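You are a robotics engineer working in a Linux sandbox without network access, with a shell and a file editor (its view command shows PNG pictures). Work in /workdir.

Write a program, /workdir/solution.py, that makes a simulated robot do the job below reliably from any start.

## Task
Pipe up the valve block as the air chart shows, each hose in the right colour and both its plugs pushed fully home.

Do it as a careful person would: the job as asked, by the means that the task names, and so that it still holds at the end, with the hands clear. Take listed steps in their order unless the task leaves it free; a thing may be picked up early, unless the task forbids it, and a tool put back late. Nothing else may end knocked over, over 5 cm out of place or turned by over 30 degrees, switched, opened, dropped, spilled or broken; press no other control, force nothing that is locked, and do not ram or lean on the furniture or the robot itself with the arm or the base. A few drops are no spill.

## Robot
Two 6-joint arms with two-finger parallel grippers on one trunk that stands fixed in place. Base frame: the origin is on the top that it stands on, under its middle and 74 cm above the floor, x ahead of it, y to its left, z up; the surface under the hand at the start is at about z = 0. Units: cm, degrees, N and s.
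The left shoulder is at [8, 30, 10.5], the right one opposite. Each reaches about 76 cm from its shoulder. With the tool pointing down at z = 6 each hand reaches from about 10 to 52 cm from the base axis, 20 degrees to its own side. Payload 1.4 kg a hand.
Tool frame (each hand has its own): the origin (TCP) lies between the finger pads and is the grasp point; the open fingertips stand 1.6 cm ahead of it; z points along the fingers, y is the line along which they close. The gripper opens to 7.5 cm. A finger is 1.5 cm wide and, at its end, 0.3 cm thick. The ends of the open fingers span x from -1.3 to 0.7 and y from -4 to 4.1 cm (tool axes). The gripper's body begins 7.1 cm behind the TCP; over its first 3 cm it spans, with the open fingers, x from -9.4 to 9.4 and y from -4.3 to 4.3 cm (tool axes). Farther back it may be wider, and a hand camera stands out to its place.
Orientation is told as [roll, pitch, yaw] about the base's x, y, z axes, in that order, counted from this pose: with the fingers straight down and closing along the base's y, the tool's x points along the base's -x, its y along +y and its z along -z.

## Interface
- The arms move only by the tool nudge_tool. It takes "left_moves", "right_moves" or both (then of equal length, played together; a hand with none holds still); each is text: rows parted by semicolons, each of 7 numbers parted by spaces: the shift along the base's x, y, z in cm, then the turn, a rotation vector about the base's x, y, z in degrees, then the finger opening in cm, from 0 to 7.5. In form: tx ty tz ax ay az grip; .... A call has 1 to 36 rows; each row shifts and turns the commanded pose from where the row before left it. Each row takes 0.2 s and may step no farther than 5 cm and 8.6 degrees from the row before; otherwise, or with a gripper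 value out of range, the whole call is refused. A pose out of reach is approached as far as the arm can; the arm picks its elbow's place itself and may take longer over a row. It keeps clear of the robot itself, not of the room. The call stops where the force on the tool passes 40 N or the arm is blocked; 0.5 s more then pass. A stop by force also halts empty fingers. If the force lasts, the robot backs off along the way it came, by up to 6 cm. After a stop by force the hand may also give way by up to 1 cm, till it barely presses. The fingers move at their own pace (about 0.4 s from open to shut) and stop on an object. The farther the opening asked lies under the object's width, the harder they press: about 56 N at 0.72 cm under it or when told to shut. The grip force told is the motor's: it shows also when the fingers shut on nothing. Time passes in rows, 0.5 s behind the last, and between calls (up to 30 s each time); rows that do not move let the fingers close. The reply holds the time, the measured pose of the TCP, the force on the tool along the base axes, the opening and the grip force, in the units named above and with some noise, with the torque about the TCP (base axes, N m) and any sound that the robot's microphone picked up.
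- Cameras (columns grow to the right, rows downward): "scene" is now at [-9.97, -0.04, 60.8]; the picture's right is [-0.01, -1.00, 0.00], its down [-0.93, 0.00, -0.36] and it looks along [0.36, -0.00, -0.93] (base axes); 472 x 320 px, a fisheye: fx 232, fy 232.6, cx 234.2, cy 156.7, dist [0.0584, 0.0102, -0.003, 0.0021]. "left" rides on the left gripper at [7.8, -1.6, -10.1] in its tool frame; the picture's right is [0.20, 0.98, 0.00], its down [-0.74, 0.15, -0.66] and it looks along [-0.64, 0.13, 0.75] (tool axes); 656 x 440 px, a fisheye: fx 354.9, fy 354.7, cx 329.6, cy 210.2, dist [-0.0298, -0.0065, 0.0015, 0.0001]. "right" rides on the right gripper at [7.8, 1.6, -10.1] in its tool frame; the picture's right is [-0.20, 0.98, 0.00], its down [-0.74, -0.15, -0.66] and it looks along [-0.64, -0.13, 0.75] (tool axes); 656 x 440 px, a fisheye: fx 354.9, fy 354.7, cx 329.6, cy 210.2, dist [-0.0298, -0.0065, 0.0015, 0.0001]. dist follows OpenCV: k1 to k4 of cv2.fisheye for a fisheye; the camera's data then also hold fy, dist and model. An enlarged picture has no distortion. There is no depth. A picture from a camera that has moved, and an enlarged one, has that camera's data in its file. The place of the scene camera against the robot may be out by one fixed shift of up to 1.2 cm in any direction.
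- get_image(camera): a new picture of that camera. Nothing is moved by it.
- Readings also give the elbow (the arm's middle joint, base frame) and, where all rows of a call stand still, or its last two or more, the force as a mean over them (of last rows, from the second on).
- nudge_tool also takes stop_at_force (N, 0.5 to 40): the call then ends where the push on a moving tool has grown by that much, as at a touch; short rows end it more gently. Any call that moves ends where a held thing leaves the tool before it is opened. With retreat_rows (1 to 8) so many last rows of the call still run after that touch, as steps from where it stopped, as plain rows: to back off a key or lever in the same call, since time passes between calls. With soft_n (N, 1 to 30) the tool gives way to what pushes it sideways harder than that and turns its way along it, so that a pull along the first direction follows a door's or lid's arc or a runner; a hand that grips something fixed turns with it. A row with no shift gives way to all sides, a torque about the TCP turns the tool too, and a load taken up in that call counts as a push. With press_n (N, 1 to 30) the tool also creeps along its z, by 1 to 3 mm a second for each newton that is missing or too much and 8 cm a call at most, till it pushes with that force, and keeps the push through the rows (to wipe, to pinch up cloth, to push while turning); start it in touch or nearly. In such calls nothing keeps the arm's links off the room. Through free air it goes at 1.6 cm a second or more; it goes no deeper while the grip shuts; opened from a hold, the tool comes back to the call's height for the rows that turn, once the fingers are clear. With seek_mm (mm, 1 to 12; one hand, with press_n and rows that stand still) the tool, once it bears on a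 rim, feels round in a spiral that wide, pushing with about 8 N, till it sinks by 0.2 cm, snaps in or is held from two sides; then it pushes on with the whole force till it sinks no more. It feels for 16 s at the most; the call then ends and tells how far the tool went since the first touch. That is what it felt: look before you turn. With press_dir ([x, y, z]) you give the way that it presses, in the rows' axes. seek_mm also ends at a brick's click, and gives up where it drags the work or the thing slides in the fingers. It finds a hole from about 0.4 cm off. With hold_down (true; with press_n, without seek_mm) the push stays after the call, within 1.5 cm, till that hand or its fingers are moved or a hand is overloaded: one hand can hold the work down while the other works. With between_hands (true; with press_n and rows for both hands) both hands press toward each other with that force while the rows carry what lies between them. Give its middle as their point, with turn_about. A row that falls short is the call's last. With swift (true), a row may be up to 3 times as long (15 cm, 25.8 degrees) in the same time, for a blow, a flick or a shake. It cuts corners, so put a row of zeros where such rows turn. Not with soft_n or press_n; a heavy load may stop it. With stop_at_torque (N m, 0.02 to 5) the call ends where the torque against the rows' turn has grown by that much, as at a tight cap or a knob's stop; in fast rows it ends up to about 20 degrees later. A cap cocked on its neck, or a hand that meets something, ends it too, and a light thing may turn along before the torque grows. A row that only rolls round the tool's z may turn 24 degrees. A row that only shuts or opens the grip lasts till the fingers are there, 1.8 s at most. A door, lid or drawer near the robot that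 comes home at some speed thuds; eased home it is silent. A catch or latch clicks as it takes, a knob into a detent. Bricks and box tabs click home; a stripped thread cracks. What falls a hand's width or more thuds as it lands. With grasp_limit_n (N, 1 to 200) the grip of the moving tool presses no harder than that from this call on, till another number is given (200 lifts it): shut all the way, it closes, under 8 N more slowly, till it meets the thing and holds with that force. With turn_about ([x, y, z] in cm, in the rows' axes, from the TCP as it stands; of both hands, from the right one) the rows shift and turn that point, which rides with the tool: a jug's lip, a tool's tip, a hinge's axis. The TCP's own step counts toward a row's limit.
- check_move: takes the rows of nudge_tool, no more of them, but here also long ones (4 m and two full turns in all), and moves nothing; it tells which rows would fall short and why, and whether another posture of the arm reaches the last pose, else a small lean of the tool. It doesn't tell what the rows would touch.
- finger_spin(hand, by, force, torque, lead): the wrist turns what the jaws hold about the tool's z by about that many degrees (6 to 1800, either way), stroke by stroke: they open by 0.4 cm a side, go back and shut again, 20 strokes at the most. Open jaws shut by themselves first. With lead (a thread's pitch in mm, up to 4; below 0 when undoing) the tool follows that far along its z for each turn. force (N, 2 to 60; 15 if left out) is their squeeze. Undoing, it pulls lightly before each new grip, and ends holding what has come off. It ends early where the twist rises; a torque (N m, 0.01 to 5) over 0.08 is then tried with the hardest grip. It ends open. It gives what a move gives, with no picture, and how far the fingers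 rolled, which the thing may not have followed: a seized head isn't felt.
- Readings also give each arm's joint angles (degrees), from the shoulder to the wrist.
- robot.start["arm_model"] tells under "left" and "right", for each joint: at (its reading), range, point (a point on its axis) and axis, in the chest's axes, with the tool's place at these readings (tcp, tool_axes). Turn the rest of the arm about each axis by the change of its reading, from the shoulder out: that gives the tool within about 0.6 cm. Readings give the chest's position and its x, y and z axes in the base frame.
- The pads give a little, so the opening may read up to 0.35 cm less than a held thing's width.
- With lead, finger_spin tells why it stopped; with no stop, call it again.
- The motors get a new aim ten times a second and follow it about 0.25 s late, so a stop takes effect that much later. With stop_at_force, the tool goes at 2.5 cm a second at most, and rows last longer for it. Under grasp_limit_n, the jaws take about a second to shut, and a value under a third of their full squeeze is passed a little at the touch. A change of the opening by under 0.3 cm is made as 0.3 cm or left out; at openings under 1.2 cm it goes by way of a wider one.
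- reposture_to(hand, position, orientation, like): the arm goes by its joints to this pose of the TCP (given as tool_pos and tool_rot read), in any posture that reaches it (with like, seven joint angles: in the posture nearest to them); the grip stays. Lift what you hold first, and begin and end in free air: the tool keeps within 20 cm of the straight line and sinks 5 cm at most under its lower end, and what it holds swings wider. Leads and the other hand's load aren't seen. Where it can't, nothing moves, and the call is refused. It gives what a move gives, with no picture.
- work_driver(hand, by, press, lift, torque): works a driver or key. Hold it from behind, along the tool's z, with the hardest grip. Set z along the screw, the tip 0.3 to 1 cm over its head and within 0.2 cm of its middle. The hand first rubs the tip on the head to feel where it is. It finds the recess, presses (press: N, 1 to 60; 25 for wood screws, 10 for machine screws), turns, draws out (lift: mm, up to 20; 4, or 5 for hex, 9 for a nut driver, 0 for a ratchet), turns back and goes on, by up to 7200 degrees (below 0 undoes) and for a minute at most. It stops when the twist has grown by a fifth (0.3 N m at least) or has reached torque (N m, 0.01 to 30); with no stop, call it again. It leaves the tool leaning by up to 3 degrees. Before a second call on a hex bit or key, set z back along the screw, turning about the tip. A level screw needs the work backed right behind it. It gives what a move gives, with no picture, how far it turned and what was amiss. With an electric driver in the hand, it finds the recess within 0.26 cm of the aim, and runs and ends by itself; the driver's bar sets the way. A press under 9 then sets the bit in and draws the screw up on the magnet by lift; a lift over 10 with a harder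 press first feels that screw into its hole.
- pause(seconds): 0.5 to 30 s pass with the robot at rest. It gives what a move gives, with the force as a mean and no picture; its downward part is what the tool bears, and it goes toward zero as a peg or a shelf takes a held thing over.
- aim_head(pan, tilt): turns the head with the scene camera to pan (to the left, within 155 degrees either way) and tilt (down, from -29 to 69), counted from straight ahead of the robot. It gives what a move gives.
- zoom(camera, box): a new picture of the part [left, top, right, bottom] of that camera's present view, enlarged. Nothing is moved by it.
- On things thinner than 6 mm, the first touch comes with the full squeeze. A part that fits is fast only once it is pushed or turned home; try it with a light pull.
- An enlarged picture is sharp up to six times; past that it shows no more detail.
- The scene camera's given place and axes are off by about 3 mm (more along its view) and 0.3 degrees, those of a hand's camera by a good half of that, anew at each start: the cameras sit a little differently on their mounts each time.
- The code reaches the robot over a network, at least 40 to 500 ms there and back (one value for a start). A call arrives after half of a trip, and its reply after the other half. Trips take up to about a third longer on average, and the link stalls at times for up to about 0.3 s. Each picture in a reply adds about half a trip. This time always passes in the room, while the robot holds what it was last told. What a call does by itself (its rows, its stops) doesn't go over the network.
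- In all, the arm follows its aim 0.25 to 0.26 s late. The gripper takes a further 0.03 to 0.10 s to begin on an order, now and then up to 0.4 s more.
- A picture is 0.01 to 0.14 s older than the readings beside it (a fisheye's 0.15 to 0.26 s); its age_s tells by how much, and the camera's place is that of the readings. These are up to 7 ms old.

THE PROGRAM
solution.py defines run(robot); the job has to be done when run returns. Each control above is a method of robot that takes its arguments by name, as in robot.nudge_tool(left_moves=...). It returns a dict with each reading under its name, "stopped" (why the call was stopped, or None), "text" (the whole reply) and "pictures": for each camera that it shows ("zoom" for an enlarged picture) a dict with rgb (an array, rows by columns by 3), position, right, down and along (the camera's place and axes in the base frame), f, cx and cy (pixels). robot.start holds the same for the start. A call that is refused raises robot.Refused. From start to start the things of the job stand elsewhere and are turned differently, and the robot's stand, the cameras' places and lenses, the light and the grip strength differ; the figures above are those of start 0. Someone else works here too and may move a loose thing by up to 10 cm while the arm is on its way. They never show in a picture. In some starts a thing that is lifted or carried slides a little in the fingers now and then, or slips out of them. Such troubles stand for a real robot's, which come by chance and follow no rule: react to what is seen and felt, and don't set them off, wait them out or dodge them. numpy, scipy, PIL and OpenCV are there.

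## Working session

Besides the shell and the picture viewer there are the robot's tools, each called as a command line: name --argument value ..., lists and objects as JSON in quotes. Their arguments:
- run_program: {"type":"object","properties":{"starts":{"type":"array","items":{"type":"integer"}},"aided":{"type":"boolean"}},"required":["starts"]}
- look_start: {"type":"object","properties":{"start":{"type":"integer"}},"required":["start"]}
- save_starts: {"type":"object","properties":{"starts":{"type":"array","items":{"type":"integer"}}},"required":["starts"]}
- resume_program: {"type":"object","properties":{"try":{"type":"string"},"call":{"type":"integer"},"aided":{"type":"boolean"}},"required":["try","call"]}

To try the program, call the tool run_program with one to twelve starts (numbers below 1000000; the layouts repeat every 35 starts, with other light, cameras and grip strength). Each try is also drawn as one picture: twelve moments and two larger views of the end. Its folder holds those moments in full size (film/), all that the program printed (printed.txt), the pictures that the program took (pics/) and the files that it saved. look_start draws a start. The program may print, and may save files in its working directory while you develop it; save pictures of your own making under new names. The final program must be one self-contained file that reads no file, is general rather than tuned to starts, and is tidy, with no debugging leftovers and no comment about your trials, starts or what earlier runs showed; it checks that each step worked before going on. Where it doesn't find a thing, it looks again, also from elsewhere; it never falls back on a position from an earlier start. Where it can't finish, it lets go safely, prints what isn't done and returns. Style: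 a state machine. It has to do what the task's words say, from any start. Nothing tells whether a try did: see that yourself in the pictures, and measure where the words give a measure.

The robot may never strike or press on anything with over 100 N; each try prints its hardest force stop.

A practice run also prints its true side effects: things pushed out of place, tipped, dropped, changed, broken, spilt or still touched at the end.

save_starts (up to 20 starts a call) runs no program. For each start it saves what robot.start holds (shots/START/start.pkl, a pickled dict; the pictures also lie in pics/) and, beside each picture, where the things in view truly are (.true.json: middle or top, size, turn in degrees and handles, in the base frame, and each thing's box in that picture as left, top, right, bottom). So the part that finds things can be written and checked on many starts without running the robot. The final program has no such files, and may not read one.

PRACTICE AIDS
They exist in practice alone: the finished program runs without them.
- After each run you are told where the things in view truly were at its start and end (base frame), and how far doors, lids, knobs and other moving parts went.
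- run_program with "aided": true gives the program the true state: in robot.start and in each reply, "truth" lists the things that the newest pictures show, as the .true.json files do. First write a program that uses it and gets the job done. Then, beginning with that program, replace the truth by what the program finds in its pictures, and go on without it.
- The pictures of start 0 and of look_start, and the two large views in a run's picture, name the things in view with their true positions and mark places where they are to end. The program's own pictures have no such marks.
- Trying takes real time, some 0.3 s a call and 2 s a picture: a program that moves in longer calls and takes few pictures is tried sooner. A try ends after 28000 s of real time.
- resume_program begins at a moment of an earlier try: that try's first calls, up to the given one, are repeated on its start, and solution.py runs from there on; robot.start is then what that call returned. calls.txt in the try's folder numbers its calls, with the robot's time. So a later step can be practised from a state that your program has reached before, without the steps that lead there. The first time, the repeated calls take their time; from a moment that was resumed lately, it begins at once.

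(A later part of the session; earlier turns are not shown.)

```bash
cd /workdir/dev; cat src/p4* src/p6*
```

```text
# ---------------------------------------------------------------- hoses on the table

MAP_STEP, MAP_Z = 0.1, 0.6
DARK = len(COLOURS)
TRACE_STEP = 0.6
SAG_LENGTH = 13.0


def disc(radius):
    return cv2.getStructuringElement(cv2.MORPH_ELLIPSE, (2 * round(radius / MAP_STEP) + 1,) * 2)


class TableMap:
    """Pictures laid flat on the table, as one layer for each hose colour and one for dark bodies."""

    def __init__(self, pictures, centre, half_x, half_y):
        self.eye = pictures[0].pose.pos
        self.points = sheet(np.array([*centre[:2], MAP_Z]), LEFT, AHEAD, half_y, half_x, MAP_STEP)
        rgb = blur(mosaic(pictures, self.points), 0.8)
        grey = brightness(rgb)
        light = grey / (cv2.medianBlur(np.clip(grey, 0, 255).astype(np.uint8), 61) + 1.0)
        plain = ramp(np.ptp(rgb, axis=-1) / (rgb.max(axis=-1) + 12), 0.35, 0.15)
        blue = ramp((rgb[..., 2] - rgb[..., 0]) / (rgb[..., 2] + 12), 0.2, 0.45)
        ridge = cv2.morphologyEx(np.log(grey + 10), cv2.MORPH_TOPHAT, disc(0.7))
        self.totes = cv2.morphologyEx((blur(blue, 1.5) > 0.3).astype(np.uint8), cv2.MORPH_OPEN, disc(1.5))
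        self.layers = np.dstack([blue, hose_orange(rgb), ramp(ridge, 0.08, 0.25) * ramp(light, 1.06, 1.22) * plain,
                                 ramp(light, 0.8, 0.55) * plain]).astype(np.float32)
        self.unseen = (grey < 1).astype(np.uint8)
        self.layers[cv2.dilate(self.totes | self.unseen, disc(0.4)) > 0] = 0.0
        self.unclaimed = np.pad(self.layers[1:-1, 1:-1], ((1, 1), (1, 1), (0, 0)))

    def cells(self, points):
        return (points - self.points[0, 0])[..., 1::-1] / MAP_STEP

    def blank(self, balls):
        """Wipes out what the robot covers; each ball is a middle and a radius."""
        for middle, radius in balls:
            radius *= self.eye[2] / (self.eye[2] - middle[2]) / MAP_STEP
            for layers in (self.layers, self.unclaimed):
                cv2.circle(layers, self.cells(self.flat(middle)).astype(int).tolist(), int(radius), (0, 0, 0, 0), -1)

    def claim_jig(self, jig):
        """Takes the blocks and the bright edge of their plate out of the search for hoses."""
        x, y, _ = np.moveaxis(jig.local(self.points), -1, 0)
        self.unclaimed[(np.abs(y + 2.0) < 40.0) & (x > 2.0)] = 0.0
        self.unclaimed[(np.abs(y + 2.0) < 40.0) & (np.abs(x + 0.2) < 0.3), COLOURS.index("white")] = 0.0

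    def claim(self, hose):
        """Takes a finished hose out of the search for the others."""
        line = cv2.polylines(np.zeros_like(self.totes), [np.int32(self.cells(self.flat(hose.path)))], False, 1, 7)
        self.unclaimed[line > 0, COLOURS.index(hose.colour)] = 0.0

    def at(self, points, layers=None):
        return lookup(self.layers if layers is None else layers, self.cells(points))

    def flat(self, points):
        """Where points above the table show in the map."""
        return self.eye + (points - self.eye) * (self.eye[2] - MAP_Z) / (self.eye[2] - points[..., 2:])

    def raised(self, points, heights):
        return self.eye + (points - self.eye) * (self.eye[2] - heights[:, None]) / (self.eye[2] - MAP_Z)

    def offset_of(self, near, reach):
        """How far things in a smaller map seem moved against this one, and how well they agree."""
        half_x, half_y = np.array(near.layers.shape[:2]) // 2 * MAP_STEP + reach
        around = self.at(sheet(near.points.mean(axis=(0, 1)), LEFT, AHEAD, half_y, half_x, MAP_STEP))
        weights = np.array([1, 1, 1, 0.6], np.float32)
        scores = cv2.matchTemplate(blur(around * weights, 3.5) + 0.004, blur(near.layers * weights, 3.5),
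                                   cv2.TM_CCORR_NORMED, mask=1 - cv2.dilate(near.unseen, disc(1.0)))
        distances = np.linalg.norm(sheet(np.zeros(3), LEFT, AHEAD, reach, reach, MAP_STEP), axis=-1)
        place, score = best_match(np.nan_to_num(scores, posinf=0.0) - 0.004 * distances**2)
        shift = reach - place * MAP_STEP
        return shift[0] * LEFT + shift[1] * AHEAD, score


def find_loose_plugs(table, jig):
    """All that looks like a plug: a dark body with a collar and a hose of one colour behind it."""
    places = table.points[::2, ::2][blur(table.layers[..., DARK], 3.0)[::2, ::2] > 0.35]
    places = places[(jig.local(places)[:, 0] < 1.0) | (np.abs(jig.local(places)[:, 1] + 2.0) > 40.0)]
    if not len(places):
        return []
    axes = heading(np.arange(0.0, 360.0, 7.5))

    def sample(axis, backs, sides, layers=None):
        offsets = (2.8 - np.array(backs))[:, None, None] * axis + np.array(sides)[:, None] * np.cross(UP, axis)
        return table.at(places[:, None, None] + offsets, layers)

    scores = []
    for axis in axes:
        body = sample(axis, (1.8, 2.3, 2.8, 3.3, 3.8), (-0.45, 0, 0.45))
        body = (body[..., DARK] + 0.4 * body[..., :DARK].max(axis=-1)).mean(axis=(1, 2))
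        beside = sample(axis, (1.0, 2.0, 2.8, 3.6), (-1.25, 1.25))[..., DARK].mean(axis=(1, 2))
        collar = sample(axis, (4.35,), (-0.4, 0, 0.4), table.unclaimed)[..., :DARK].mean(axis=(1, 2))
        hose = sample(axis, (5.0, 5.6, 6.2, 6.8), (-0.15, 0.15), table.unclaimed)[..., :DARK].max(axis=2).mean(axis=1)
        scores.append((body * (1 - 0.6 * beside))[:, None] * np.sqrt(collar * hose))
    scores, plugs = np.array(scores), []
    while scores.max() > 0.3:
        turn, place, colour = np.unravel_index(scores.argmax(), scores.shape)
        middle = places[place] + (2.8 - PLUG_LENGTH / 2) * axes[turn]
        plugs.append(Plug(COLOURS[colour], np.append(middle[:2], BODY_R), axes[turn], scores.max()))
        distance = np.linalg.norm(places - places[place], axis=1)
        scores[np.ix_(axes @ axes[turn] > 0.7, distance < 1.3, [colour])] = 0.0
        scores[:, distance < 2.6] *= 1.0 - 0.5 * plugs[-1].score
    return plugs


class Trace:
    """A beam search along all ways that a hose may take from one of its plugs."""

    def __init__(self, table, plug):
        self.table, self.plug = table, plug
        self.own = blur(table.unclaimed[..., COLOURS.index(plug.colour)], 1.0) / 0.9
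        self.evidence = np.clip(np.maximum(self.own, 0.45 * table.layers.max(axis=-1)), 0, 1)
        self.stages = []
        points, angles = table.flat(plug.at(PLUG_LENGTH))[None], np.array([bearing(-plug.axis)])
        costs, turns = np.zeros(1), np.arange(-24.0, 24.1, 6.0)
        for _ in range(round((HOSE_LENGTH[plug.colour] + 9.0) / TRACE_STEP)):
            parents = np.repeat(np.arange(len(costs)), len(turns))
            angles = (angles[:, None] + turns).ravel()
            steps = TRACE_STEP * heading(angles)
            points = points[parents] + steps
            seen = (table.at(points, self.evidence) + table.at(points - steps / 2, self.evidence)) / 2
            costs = (costs[:, None] + (turns / 17.0) ** 2).ravel() + 1.5 * (1 - seen)
            order = np.argsort(costs)
            cells = np.rint(np.column_stack([points[order, :2] / 0.25, angles[order] / 6.0])) @ [1e7, 1e4, 1.0]
            keep = order[np.sort(np.unique(cells, return_index=True)[1])[:900]]
            points, angles, costs = points[keep], angles[keep], costs[keep]
            self.stages.append((points, angles, costs, parents[keep]))

    def path(self, stage, index):
        points = []
        for stage_points, _, _, parents in self.stages[stage::-1]:
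            points.append(stage_points[index])
            index = parents[index]
        return np.array(points[::-1])

    def lifted(self, path, other):
        """The path in space: a hose sags from a fitting down to the table."""
        along = TRACE_STEP * np.arange(1, len(path) + 1)
        heights = np.full(len(path), MAP_Z)
        for plug, distance in ((self.plug, along), (other, along[::-1])):
            if plug is not None and plug.port is not None:
                heights = np.maximum(heights, PORT_Z * np.cos(np.pi / 2 * np.minimum(distance / (SAG_LENGTH + 3.0), 1)))
        return self.table.raised(path, heights)

    def to(self, other):
        """The cost and the path of the best way to another plug."""
        end, angle = self.table.flat(other.at(PLUG_LENGTH)), bearing(other.axis)
        length = HOSE_LENGTH[other.colour] + 1.5 * sum(plug.port is not None for plug in (self.plug, other))
        totals = [costs + np.minimum(np.linalg.norm(points - end, axis=1) / 0.5, 20.0) ** 2
                  + (wrap(angles - angle) / 20.0) ** 2 + (((stage + 1) * TRACE_STEP - length) / 1.5) ** 2
                  for stage, (points, angles, costs, _) in enumerate(self.stages)]
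        stage = int(np.argmin([total.min() for total in totals]))
        return totals[stage].min(), self.lifted(self.path(stage, totals[stage].argmin()), other)

    def open_ended(self):
        """The hose as far as it can be seen."""
        path = self.path(round(HOSE_LENGTH[self.plug.colour] / TRACE_STEP), 0)
        gain = np.cumsum(np.minimum(self.table.at(path, self.own), 1.0) - 0.5)
        path = self.lifted(path[:max(gain.argmax(), 4) + 1], None)
        axis = heading(bearing(path[-1] - path[-4]))
        return Hose([self.plug, Plug(self.plug.colour, path[-1] + axis * PLUG_LENGTH / 2, axis)], path)


@dataclass
class Hose:
    """A hose from its first plug to its second. A plug that is hidden has no score.
    The verdict is 1 if the two surely belong together, -1 if surely not, else 0."""
    plugs: list
    path: np.ndarray
    verdict: int = 0

    @property
    def colour(self):
        return self.plugs[0].colour

    def loose(self):
        return [plug for plug in self.plugs if plug.port is None]

    def path_from(self, plug):
        return self.path if plug is self.plugs[0] else self.path[::-1]

    def same_as(self, other):
        return all(any(plug.same_as(twin) for twin in other.plugs) for plug in self.plugs)


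def gaps(points, others):
    """How far each point is from the nearest of the others, as seen from above."""
    return np.linalg.norm(points[:, None, :2] - others[:, :2], axis=-1).min(axis=1)


def folded(first, second):
    """The cost and the path of a hose whose two visible parts meet in a sharp fold."""
    gap = np.linalg.norm(first.path[:, None, :2] - second.path[:, :2], axis=-1)
    length = TRACE_STEP * np.indices(gap.shape).sum(axis=0) + gap
    shared = np.cumsum(np.cumsum(gap < 0.5, axis=0), axis=1)
    costs = 48.0 + 3.0 * gap + 2.0 * shared + ((length + 2.0 - HOSE_LENGTH[first.colour]) / 2.5) ** 2
    i, j = np.unravel_index(costs.argmin(), costs.shape)
    return costs[i, j], np.vstack([first.path[:i + 1], second.path[j::-1]])


def groupings(items, count):
    """All ways to pick up to `count` pairs or single ones from a list."""
    if not items or not count:
        return [[]]
    first, rest = items[0], items[1:]
    ways = groupings(rest, count)
    for second in rest + [None]:
        ways += [[(first, second)] + way for way in groupings([item for item in rest if item != second], count - 1)]
    return ways


def find_hoses(table, plugs, count, earlier):
    """Joins the plugs of one colour into `count` hoses. Where plugs have not moved, the verdicts
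    of the `earlier` look count too. Returns the hoses and all that were considered."""
    traces = [Trace(table, plug) for plug in plugs]
    hoses = {(i, None): trace.open_ended() for i, trace in enumerate(traces)}
    costs = {pair: 70.0 - len(hose.path) * TRACE_STEP / 2 for pair, hose in hoses.items()}
    for i, j in itertools.combinations(range(len(plugs)), 2):
        costs[i, j], path = min(traces[i].to(plugs[j]), folded(hoses[i, None], hoses[j, None]), key=itemgetter(0))
        hoses[i, j] = Hose([plugs[i], plugs[j]], path)
        costs[i, j] -= 8.0 * max((old.verdict for old in earlier if old.same_as(hoses[i, j])), default=0)

    def cost(way):
        used = {index for pair in way for index in pair}
        unused = sum(200.0 if plug.port is not None else 25.0 * plug.score
                     for i, plug in enumerate(plugs) if i not in used)
        shared = sum((gaps(hoses[a].path, hoses[b].path) < 0.4).sum() for a, b in itertools.combinations(way, 2))
        return sum(costs[pair] for pair in way) + 66.0 * (count - len(way)) + unused + 0.8 * max(shared - 5, 0)

    ways = sorted(((cost(way), way) for way in groupings(list(range(len(plugs))), count)), key=itemgetter(0))
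    for pair, hose in hoses.items():
        lead = min(total for total, way in ways if pair not in way) - min(total for total, way in ways if pair in way)
        hose.verdict = int(np.sign(lead)) if abs(lead) > 6.0 else 0
    find_hoses.debug = [(round(float(total), 1), way) for total, way in ways[:3]], costs  # DEV
    return [hoses[pair] for pair in ways[0][1]], list(hoses.values())


def map_hoses(table, jig, lines, seated, earlier):
    """All hoses: first those with both plugs in their fittings, then the rest, colour by colour."""
    hoses, in_port = [], {plug.port: plug for plug in seated}
    table.claim_jig(jig)
    for line in lines:
        if all(port in in_port for port in line.ports):
            first, second = (in_port.pop(port) for port in line.ports)
            hoses.append(Hose([first, second], Trace(table, first).to(second)[1]))
            table.claim(hoses[-1])
    loose = [plug for plug in find_loose_plugs(table, jig)
             if all(np.linalg.norm(plug.middle - table.flat(seat.middle)) > 2.5 for seat in seated)]
    for colour in COLOURS:
        count = sum(line.colour == colour for line in lines) - sum(hose.colour == colour for hose in hoses)
        plugs = [plug for plug in [*in_port.values(), *loose] if plug.colour == colour][:2 * count + 2]
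        if count:
            found, earlier[colour] = find_hoses(table, plugs, count, earlier[colour])
            hoses += found
    return hoses

# ---------------------------------------------------------------- the robot

HARDEST_PUSH = 30.0


class Snag(Exception):
    """A step did not work out; the job backs off and plans again."""


class Rig:
    """The robot's controls in terms of poses."""

    def __init__(self, robot):
        self.robot = robot
        self.take(robot.start)
        self.grip = {side: 7.5 for side in SIDES}
        self.lens = {name: Picture(data) for name, data in robot.start["pictures"].items()}
        self.mount = {side: self.pose[side].inverse() @ self.lens[side].pose for side in SIDES}
        self.head_aim, self.head_shift = None, np.zeros(3)

    def take(self, reading):
        self.reading = reading
        self.pose = {side: Pose(np.array(reading[side + "_tool_pos"], float), Rotation.from_euler(
            "xyz", reading[side + "_tool_rot"], degrees=True).as_matrix() @ TOOL_DOWN) for side in SIDES}

    def width(self, side):
        return self.reading[side + "_grip_width"]

    def outline(self):
        """Balls that fill the lower parts of both arms."""
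        balls = []
        for side, base in ARM_BASE.items():
            shoulder = base + SHOULDER[1] * UP
            balls += [(middle, 3.6) for middle in np.linspace(base, shoulder, 6)]
            balls += [(middle, 2.9) for middle in np.linspace(shoulder, self.reading[side + "_elbow"], 14)]
        return balls

    def aim_head(self, pan, tilt):
        if self.head_aim == (pan, tilt):
            return
        self.head_aim = (pan, tilt)
        self.robot.aim_head(pan=pan, tilt=tilt)
        self.take(self.robot.pause(seconds=0.5))
        self.lens["scene"] = Picture(self.robot.get_image(camera="scene")["pictures"]["scene"])

    def hand_picture(self, side, around=None):
        """A picture from a hand camera, enlarged on points in the tool's frame if given."""
        if around is None:
            picture = self.lens[side] = Picture(self.robot.get_image(camera=side)["pictures"][side])
        else:
            picture = self.zoom(side, self.lens[side].pixels(around, self.mount[side]))
        self.pose[side] = picture.pose @ self.mount[side].inverse()
        return picture

    def head_picture(self, around):
        picture = self.zoom("scene", self.lens["scene"].pixels(around - self.head_shift))
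        picture.pose = picture.pose.shifted(self.head_shift)
        return picture

    def zoom(self, camera, pixels):
        lens = self.lens[camera]
        pixels = pixels.reshape(-1, 2)
        low = np.clip(pixels.min(axis=0), 0, lens.size - 20)
        high = np.clip(pixels.max(axis=0), low + 16, lens.size - 1)
        reply = self.robot.zoom(camera=camera, box=[int(v) for v in (*low, *high)])
        return Picture(reply["pictures"]["zoom"], lens.gains)

    @staticmethod
    def steps(last, path, stride):
        """Rows of shift and turn that lead from a pose through a list of others."""
        rows = []
        for pose in path:
            shift, turn = pose.pos - last.pos, spin_of(pose.rot @ last.rot.T)
            count = int(np.ceil(max(np.linalg.norm(shift) / stride, np.linalg.norm(turn) / 8.0, 0.5)))
            rows += [np.concatenate([shift, turn]) / count] * count
            last = pose
        return rows

    def play(self, rows, **options):
        """Plays rows for one or both hands; returns why the robot stopped, if it did."""
        length = max(len(r) for r in rows.values())
        for first in range(0, length, 36):
            for side, moves in rows.items():
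                moves = (moves + [np.zeros(6)] * length)[first:min(first + 36, length)]
                options[side + "_moves"] = "; ".join(
                    " ".join(f"{v:.3f}" for v in (*move, self.grip[side])) for move in moves)
            self.take(self.robot.nudge_tool(**options))
            if self.reading["stopped"] or "out of reach" in self.reading["text"]:
                return self.reading["stopped"] or "a pose is out of reach"
        return None

    def follow(self, paths, stride=4.0, rest=1, **options):
        """Leads hands through lists of poses; raises Snag if the move is cut short."""
        rows = {side: self.steps(self.pose[side], path, stride) + [np.zeros(6)] * rest for side, path in paths.items()}
        stopped = self.play(rows, **options)
        if stopped:
            raise Snag(stopped)
        for side, path in paths.items():
            error = path[-1].inverse() @ self.pose[side]
            if np.linalg.norm(error.pos) > 2.5 or np.linalg.norm(spin_of(error.rot)) > 8.0:
                raise Snag("the hand did not arrive")

    def feel(self, side, path, stride):
        """Leads a hand slowly through a list of poses until it touches something."""
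        self.play({side: self.steps(self.pose[side], path, stride)}, stop_at_force=5)

    def set_grip(self, side, opening):
        self.grip[side] = opening
        self.play({side: [np.zeros(6)] * 2})


class Thrust:
    """A straight push or pull on the held plug that allows for the give of the joints."""

    def __init__(self, rig, side, tip, direction):
        self.rig, self.side, self.tip, self.direction = rig, side, tip, direction
        self.start = self.aim = rig.pose[side]
        self.force = 0.0
        self.snapped = False

    def travel(self):
        return (self.rig.pose[self.side].place(self.tip) - self.start.place(self.tip)) @ self.direction

    def bear(self, force, lead):
        """Asks for `force`, a little ahead of where the tip is; False if it must not be raised further."""
        rig, side = self.rig, self.side
        pose = self.start.shifted((self.travel() + lead) * self.direction)
        aim = strained(side, pose, pose.place(self.tip), force * self.direction)
        stopped = rig.play({side: rig.steps(self.aim, [aim], 0.6) + [np.zeros(6)] * 2})
        self.snapped |= "snap" in rig.reading["text"]
        note("   bear", force, "travel", self.travel())  # DEV
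        felt = -np.dot(rig.reading[side + "_contact_force"], self.direction)
        lost = stopped or (force > 13.0 and felt < 4.0)
        self.aim, self.force = (rig.pose[side], 0.0) if lost else (aim, force)
        return not lost and felt < HARDEST_PUSH

    def rise(self, *forces):
        """Bears with each force in turn, until a snap is heard."""
        return all(self.bear(force, 0.1) for force in forces if not self.snapped)

    def relax(self):
        if self.force:
            self.bear(0.0, -0.015 * self.force)
```

```bash
cd /workdir/dev; cat src/p5*
```

```text
# ---------------------------------------------------------------- planning

GRIP_BACK = 3.35
PAD = np.array([0.0, 0.0, 1.1])
FINGER_END = np.array([0.3, 0.0, 1.6])
OPENING = 2.8
STANDOFF = 3.5
LIFT = 7.0
LEAST_MARGIN = 3.0
STIFF_LENGTH = 8.5
BEND_R = 9.0
GRIP_STYLES = [(turn, roll) for turn in (0, -15, 15) for roll in (0, -14, 14)]
HOSE_STYLES = [(turn, *tilt) for turn in (0, 180) for tilt in ((8, 0), (22, 0), (36, 0), (8, -21), (8, 21))]
LOOKOUTS = [np.array([x, y, z]) for x, y, z in (
    (0, 0, 5.0), (-2, 0, 5.0), (0, 0, 7.0), (2, 0, 5.0), (0, -2.5, 6.0), (0, 2.5, 6.0), (-4, 0, 5.0), (-3, 0, 7.0),
    (0, 0, 9.0), (0, 0, 3.5), (-2.5, 0, 3.5))]
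JIG_BOXES = [([-0.3, -41.0, -5.0], [30.0, 37.0, -3.7]), ([0.0, -37.0, -5.0], [30.0, 36.0, 4.6]),
             ([1.5, -41.0, -5.0], [30.0, 37.0, 6.9]), ([2.8, -41.0, -5.0], [30.0, 37.0, 8.6]),
             ([17.0, -26.0, -5.0], [30.0, 26.0, 35.0])]
ROBOT_COLUMNS = np.array([(0.0, 0.0, 5.3, 60.0)] + [
    (base[0], base[1] + aside, 3.7, top)
    for base in ARM_BASE.values() for aside, top in ((0, 16.0), (-6.5, 2.0), (6.5, 2.0))])


def hand_points(side):
    """The outline of the gripper with its camera and wrist, in the tool's frame."""
    fingers = [np.linspace([tip, sign * (OPENING / 2 + 0.3), 1.6], [root, sign * (OPENING / 2 + 2.0), -5.3], 6)
               for tip, root in ((0.7, 1.4), (-1.3, -9.4)) for sign in (-1, 1)]
    rail = itertools.product((1.4, -4.0, -9.4), (-4.3, 0.0, 4.3), (-7.1, -10.1))
    wrist = itertools.product((0.0, -8.8), (-4.0, 4.0), (-15.0, -22.0))
    camera = np.array([8.8, -1.8 * SIDES[side], -11.2]) + list(itertools.product((-2.0, 0.0, 2.0), repeat=3))
    return np.vstack([*fingers, list(rail), list(wrist), camera])


HAND = {side: hand_points(side) for side in SIDES}


def plug_grip(plug, turn=0.0, roll=0.0):
    """The hand's pose that holds a plug by its body, with the camera over the hose."""
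    pitch = np.clip(np.degrees(np.arcsin(plug.axis[2])), -7.0, 7.0)
    rot = tool_axes(bearing(plug.axis) + turn, LEAN + pitch, roll)
    return Pose(plug.at(GRIP_BACK) - rot @ PAD, rot)


def hose_grip(point, along, turn, lean, roll):
    """The hand's pose whose fingertips reach the table on either side of a hose.
    Of a rolled hand's fingers, the lower one is nearer to the hose."""
    rot = tool_axes(bearing(along) + turn, lean, roll)
    return Pose(np.append(point[:2], -0.45) - rot @ FINGER_END + rot[2, 1] * rot[:, 1], rot)


def port_grip(jig, port, depth):
    return plug_grip(plug_in_port(jig, port, None, depth))


def polar_pose(side, radius, outward, height=TRAVEL_Z, lean=30.0):
    azimuth = SIDES[side] * outward
    return Pose(ARM_BASE[side] + radius * heading(azimuth) + height * UP, tool_axes(azimuth, lean))


def joined(side, poses):
    return [pose for start, goal in zip(poses, poses[1:]) for pose in swung(side, start, goal)]


def parking_poses(side):
    return [polar_pose(side, 30.0, 100.0), polar_pose(side, 39.0, 135.0)]


def way_to_park(side, start):
    yaw, lean, roll = tool_angles(start.rot)
    top = Pose(np.append(start.pos[:2], max(TRAVEL_Z, start.pos[2])), tool_axes(yaw, max(lean, 12.0), roll))
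    return straight(start, top) + joined(side, [top] + parking_poses(side))


def turning_pose(side, pose, radius=24.0):
    """A high pose in which the arm swings round its base to where it faces `pose`."""
    return polar_pose(side, radius, SIDES[side] * bearing(pose.place(WRIST) - ARM_BASE[side]), 17.0)


class Room:
    """What the hands must keep clear of, and the ways that do."""

    def __init__(self, jig, table, seated):
        self.jig = jig
        boxes = JIG_BOXES + [port_point(port) + [[-3.3, -0.7, -0.7], [0.0, 0.7, 0.7]] for port in seated]
        totes = jig.local(table.points[table.totes > 0])
        for sign in SIDES.values():
            tote = totes[sign * totes[:, 1] > 42.0]
            if len(tote):
                boxes.append(([*tote[:, :2].min(axis=0) - 0.8, -5.0], [70.0, tote[:, 1].max() + 0.8, 3.2]))
        self.lows, self.highs = np.array(boxes).swapaxes(0, 1)

    def clearance(self, side, pose):
        """The free space round a hand, less what its true pose may be off by."""
        points = pose.place(HAND[side])[:, None]
        local = self.jig.local(points)
        boxes = np.linalg.norm(np.maximum(np.maximum(self.lows - local, local - self.highs), 0.0), axis=-1)
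        columns = np.maximum(np.linalg.norm(points[..., :2] - ROBOT_COLUMNS[:, :2], axis=-1) - ROBOT_COLUMNS[:, 2],
                             points[..., 2] - ROBOT_COLUMNS[:, 3])
        slack = 0.2 + 0.07 * np.linalg.norm(HAND[side], axis=1)
        own = min((columns.min(axis=1) - slack).min(), np.linalg.norm((pose.pos - ARM_BASE[side])[:2]) - 14.3)
        return min((boxes.min(axis=1) - slack).min(), 3.0 * own)

    def awkwardness(self, side, pose):
        """From 0 for an easy pose to about 5 for a tight one; infinite if it cannot be taken."""
        clearance = self.clearance(side, pose)
        margin = min(joint_margin(side, pose), joint_margin(side, pose.shifted(4.0 * UP))) if clearance > 0 else 0.0
        if margin < LEAST_MARGIN:
            return np.inf
        return 2.0 * ramp(margin, 18.0, LEAST_MARGIN) + 2.5 * ramp(clearance, 1.5, 0.0)

    def passable(self, side, path, room, floor):
        return all(pose.pos[2] > floor and self.clearance(side, pose) > room and joint_margin(side, pose) > 1.5
                   for pose in path)

    def way_in(self, side, grip):
        """Poses that lead from the turning pose to a lookout over `grip`, or None."""
        for offset in LOOKOUTS:
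            lookout = grip.shifted(offset)
            if not self.passable(side, [lookout], 1.8, 0.0):
                continue
            for rise, radius in itertools.product((4.0, 2.0, 0.0), (24.0, 30.0, 19.0)):
                above = lookout.shifted(rise * UP)
                turning = turning_pose(side, above, radius)
                path = [turning] + swung(side, turning, above) + [lookout]
                if self.passable(side, path, 1.6, lookout.pos[2] - 0.5):
                    return path
        return None

    def way_out(self, side, start):
        """Poses that lead from `start` up to a turning pose."""
        lifted = start.shifted(2.0 * UP)
        way = self.way_in(side, start)
        if way is None:
            top = lifted if joint_margin(side, lifted) > 1.5 else start
            return [top] + swung(side, top, turning_pose(side, top))
        return [start.toward(way[-1], 0.2).toward(lifted, 0.7)] + way[::-1]

    def way_across(self, side, start, goal):
        """Poses that lift something from `start`, carry it over and lower it to `goal`, or None."""
        for height, back in itertools.product((LIFT + 1.5, LIFT - 0.5), (0.0, 3.0, 6.0)):
            first, last = (Pose(np.append(pose.pos[:2], height), pose.rot) for pose in (start, goal))
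            via = first.shifted(-back * AHEAD)
            for across in (straight(via, last), swung(side, via, last)):
                if self.passable(side, [first, via], 0.0, 0.0) and self.passable(side, across[1:], 0.7, 6.0):
                    return [first, via] + across + [goal]
        return None


@dataclass
class Move:
    """One trip of a hand: it fits a plug, pushes home a half-fitted one, or only shifts a hose."""
    kind: str
    cost: float
    side: str
    plug: Plug
    grip: Pose
    goal: Pose = None
    port: int = None
    style: tuple = (0.0, 0.0)
    laid: Plug = None
    way_in: list = None
    way_across: list = None


class History:
    """The moves so far, so that what did not work is not simply tried again."""

    def __init__(self):
        self.failed, self.shifts = [], []
        self.moves = self.fruitless = 0

    def setback(self, kind, side, place, port=None):
        """The cost of trying again what has failed before at this place or fitting."""
        return sum((2.0 + 2.5 * (move.side == side)) * (np.linalg.norm(move.grip.pos - place) < 3.0)
                   + (port is not None and (move.side, move.port) == (side, port))
                   for move in self.failed if move.kind == kind)

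    def staleness(self, plug, laid):
        """The cost of sending a plug the same way again from the same place."""
        return sum(5.0 * ramp(np.linalg.norm(move.laid.middle - laid.middle), 10.0, 3.0) for move in self.shifts
                   if move.plug.colour == plug.colour and np.linalg.norm(move.plug.middle - plug.middle) < 4.0)


def elbow_room(clutter, points):
    """The free space round some points; what hangs above the table takes more of it."""
    return (gaps(clutter, points) - 0.4 * (clutter[:, 2] - MAP_Z)).min()


def body_of(plug):
    return plug.at(np.array([[1.6], [2.6], [3.6], [4.4]]))


def crowding(clutter, plug):
    return 9.0 * ramp(elbow_room(clutter, body_of(plug)), 2.1, 0.9)


def loop_of(jig, line):
    """Roughly where the hose of a line will lie once it is fitted."""
    first, last = PORT_Y[list(line.ports)]
    depth = np.sqrt(max(2 * (HOSE_LENGTH[line.colour] / np.pi) ** 2 - (first - last) ** 2 / 4, 25.0))
    angles = np.linspace(0.0, np.pi, 60)
    return jig.place(np.column_stack([HOME_DEPTH - PLUG_LENGTH - depth * np.sin(angles),
                                      last + (first - last) * np.cos(angles / 2) ** 2,
                                      (MAP_Z - PORT_Z) * np.sin(angles)]))


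def tied_plug(seat, bend, slack):
    """Where the free plug lies if a hose leaves its fitting, bends by an angle and runs straight on."""
    length, out, arc = HOSE_LENGTH[seat.colour], bearing(-seat.axis), np.radians(abs(bend))
    corner = seat.at(PLUG_LENGTH + 0.1 * length) + 2 * BEND_R * np.sin(arc / 2) * heading(out + bend / 2)
    middle = corner + (0.9 * length + 1.5 - BEND_R * arc - slack) * heading(out + bend)
    return Plug(seat.colour, np.append(middle[:2], BODY_R), heading(out + bend))


def layings(plug, other):
    """Ways to lay down one plug of a hose, each with where it may spring to and a cost of its own."""
    if other.port is not None:
        for bend, slack in itertools.product(range(-110, 111, 5), (0.0, 4.0, 8.0)):
            yield tied_plug(other, bend, slack), tied_plug(other, 0.94 * bend, 0.4 * slack), 0.25 * slack
        return
    for x, y, extra in itertools.product(np.arange(12.0, 29.0, 3.0), np.arange(-24.0, 25.0, 4.0), (0, -25, 25)):
        middle = np.array([x, plug.middle[1] + y, BODY_R])
        before, after = plug.middle - other.middle, middle - other.middle
        laid = Plug(plug.colour, middle, heading(bearing(plug.axis) + bearing(after) - bearing(before) + extra))
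        sprung = Plug(plug.colour, middle + 0.35 * (before - after), unit(2 * laid.axis + plug.axis))
        yield laid, sprung, 0.1 * max(np.linalg.norm(before) - np.linalg.norm(after), 0.0) + abs(extra) / 30.0


class Planner:
    """Chooses the next move: one hose at a time, and first those that others would cover."""

    def __init__(self, room, lines, hoses, history):
        self.room, self.lines, self.hoses, self.history = room, lines, hoses, history
        self.port_costs = {(side, port): room.awkwardness(side, port_grip(room.jig, port, -STANDOFF))
                           + ramp(joint_margin(side, port_grip(room.jig, port, HOME_DEPTH)), 25.0, 10.0) * 3.0
                           for side in SIDES for port in range(len(PORT_Y))}

    def next_move(self):
        """An easy fit if there is one, else a shift that makes it easy, else any fit."""
        shift_cost, options = 5.5 + self.history.fruitless, collections.defaultdict(list)
        for hose, plug, port, bias in self.wanted():
            fits = list(self.fits(hose, plug, port))
            easy = [move for move in fits if move.cost < shift_cost]
            options[bias + min((move.cost for move in easy), default=0.0)].append(easy)
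            options[bias + shift_cost].append(self.shifts(hose, plug, port))
            options[bias + shift_cost + 20.0].append(fits)
        moves = (self.first_passable(itertools.chain(*options[rank])) for rank in sorted(options))
        return next(filter(None, moves), None)

    def first_passable(self, moves):
        for move in sorted(moves, key=lambda move: move.cost)[:40]:
            move.way_across = move.way_across or self.room.way_across(move.side, move.grip, move.goal)
            move.way_in = move.way_across and self.room.way_in(move.side, move.grip)
            if move.way_in:
                return move
        return None

    def wanted(self):
        """The plugs that may be fitted next: each with its hose, its fitting and a bias."""
        taken = {plug.port for hose in self.hoses for plug in hose.plugs}
        begun = {hose.colour for hose in self.hoses if len(hose.loose()) == 1}
        for hose, line in itertools.product(self.hoses, self.lines):
            ports = [port for port in line.ports if port not in taken]
            if line.colour != hose.colour or len(ports) != len(hose.loose()):
                continue
            if len(ports) == 1 and any(plug.port in line.ports for plug in hose.plugs):
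                yield hose, hose.loose()[0], ports[0], 5.0 * self.history.fruitless - 40.0
            elif len(ports) == 2 and hose.colour not in begun:
                loop = loop_of(self.room.jig, line)
                buried = sum(ramp(elbow_room(loop, body_of(plug)), 3.2, 1.0)
                             * np.interp(self.room.jig.local(plug.middle)[0], (-9.0, -5.0), (1.0, 3.0))
                             for other in self.hoses if other is not hose for plug in other.loose())
                bias = 3.0 * buried + 2.5 * ramp(hose.path[:, 0].mean(), 34.0, 14.0)
                for plug, port in zip(sorted(hose.plugs, key=lambda plug: -plug.middle[1]), ports):
                    yield hose, plug, port, bias

    def clutter(self, hose, plug=None):
        """Points of all that lies about, but for a hose, or for a plug and the hose just behind it."""
        points = [other.path for other in self.hoses if other is not hose] + [
            other.at(np.arange(0.0, PLUG_LENGTH, 0.5)[:, None])
            for each in self.hoses for other in each.plugs if other is not plug]
        return np.vstack(points + ([hose.path_from(plug)[14:]] if plug else []))

    def fits(self, hose, plug, port):
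        """Moves that fit a plug; none if it is hidden, or if it might be the end of another hose."""
        open_lines = (sum(line.colour == hose.colour for line in self.lines)
                      - sum(other.colour == hose.colour and not other.loose() for other in self.hoses))
        if not plug.score or (len(hose.loose()) == 1 and open_lines > 1 and hose.verdict < 1):
            return
        common = crowding(self.clutter(hose, plug), plug) + 0.01 * abs(PORT_Y[port]) + 2.0 * ramp(plug.score, 0.7, 0.3)
        for side, style in itertools.product(SIDES, GRIP_STYLES):
            grip = plug_grip(plug, *style)
            cost = (common + np.abs(style).sum() / 15.0 + self.history.setback("fit", side, grip.pos, port)
                    + self.room.awkwardness(side, grip) + self.port_costs[side, port])
            if np.isfinite(cost):
                yield Move("fit", cost, side, plug, grip, port_grip(self.room.jig, port, -STANDOFF), port, style)

    def push_for(self, plug):
        grip, standoff = plug_grip(plug), port_grip(self.room.jig, plug.port, -STANDOFF)
        costs = {side: self.port_costs[side, plug.port] + self.history.setback("push", side, grip.pos) for side in SIDES}
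        return self.first_passable(Move("push", cost, side, plug, grip, port=plug.port, way_across=[standoff])
                                   for side, cost in costs.items() if np.isfinite(cost))

    def resting_places(self, hose, plug, port):
        """Places where a plug would be easy to take, or else nearer to its fitting; each with its cost.
        The longer nothing is fitted, the more the choice varies."""
        whims, clutter = np.random.default_rng(self.history.moves), self.clutter(hose, plug)
        for laid, sprung, cost in layings(plug, next(other for other in hose.plugs if other is not plug)):
            distance = np.linalg.norm(laid.middle - plug.middle)
            if distance < 4.0 or min(laid.middle[0], sprung.middle[0]) < 6.0:
                continue
            outcomes = [sprung] + [laid.moved(ORIGIN.shifted(slip * AHEAD)) for slip in (-1.5, 1.5)]
            eases = [np.minimum([self.room.awkwardness(side, plug_grip(each)) for each in outcomes],
                                (8.0, np.inf, np.inf)).mean() + self.port_costs[side, port] for side in SIDES]
            cost += min(*eases, 7.0 + 0.2 * np.linalg.norm(self.room.jig.local(laid.middle) - port_point(port)))
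            cost += np.mean([crowding(clutter, each) for each in [laid] + outcomes]) + 0.06 * distance
            cost += self.history.staleness(plug, laid) + whims.uniform(0.0, np.clip(self.history.fruitless - 2, 0, 4))
            yield cost, laid

    def lays(self, places, back, style):
        """Goals that steer a plug to its places. Far back, the hose is too limp to do that well."""
        for cost, laid in places:
            goal = hose_grip(laid.at(PLUG_LENGTH + back), laid.axis, *style)
            yield cost + 0.6 * max(back - STIFF_LENGTH, 0.0), laid, goal

    def drags(self, plug, grip):
        """Goals that only draw a plug along behind the hand."""
        for length, veer in itertools.product((10.0, 6.0), (0.0, -40.0, 40.0)):
            pull = ORIGIN.shifted(length * heading(bearing(grip.pos - plug.middle) + veer))
            laid, goal = plug.moved(pull), pull @ grip
            cost = 13.0 - length / 2 + abs(veer) / 40.0 + 0.2 * abs(goal.pos[0] - 22.0)
            yield cost + self.history.staleness(plug, laid), laid, goal

    def shifts(self, hose, plug, port):
        """Moves that take a hose behind its plug and lay the plug somewhere else."""
        path, clutter = hose.path_from(plug), self.clutter(hose)
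        places = sorted(self.resting_places(hose, plug, port), key=itemgetter(0))
        for index, side, style in itertools.product(range(4, min(len(path) - 2, 44), 2), SIDES, HOSE_STYLES):
            rest = (len(path) - index) * TRACE_STEP
            back = max((index + 1) * TRACE_STEP, HOSE_LENGTH[plug.colour] - rest)
            grip = hose_grip(path[index], path[index - 2] - path[index + 2], *style)
            common = (self.room.awkwardness(side, grip) + self.history.setback("shift", side, grip.pos) + 0.25 * back
                      + style[1] / 30.0 + abs(style[2]) / 10.0 + 9.0 * ramp(elbow_room(clutter, path[[index]]), 2.4, 1.0))
            if path[index, 2] > 1.5 or not np.isfinite(common):
                continue
            tether = rest - 2.5 if len(hose.loose()) == 1 else np.inf
            ways = heapq.merge(self.lays(places, back, style), sorted(self.drags(plug, grip), key=itemgetter(0)),
                               key=itemgetter(0))
            moves = (Move("shift", common + cost, side, plug, grip, goal.shifted(0.9 * UP), laid=laid)
                     for cost, laid, goal in ways
                     if np.linalg.norm(goal.pos - path[-1]) < tether and self.room.awkwardness(side, goal) < 3.0)
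            yield from itertools.islice(moves, 2)
```

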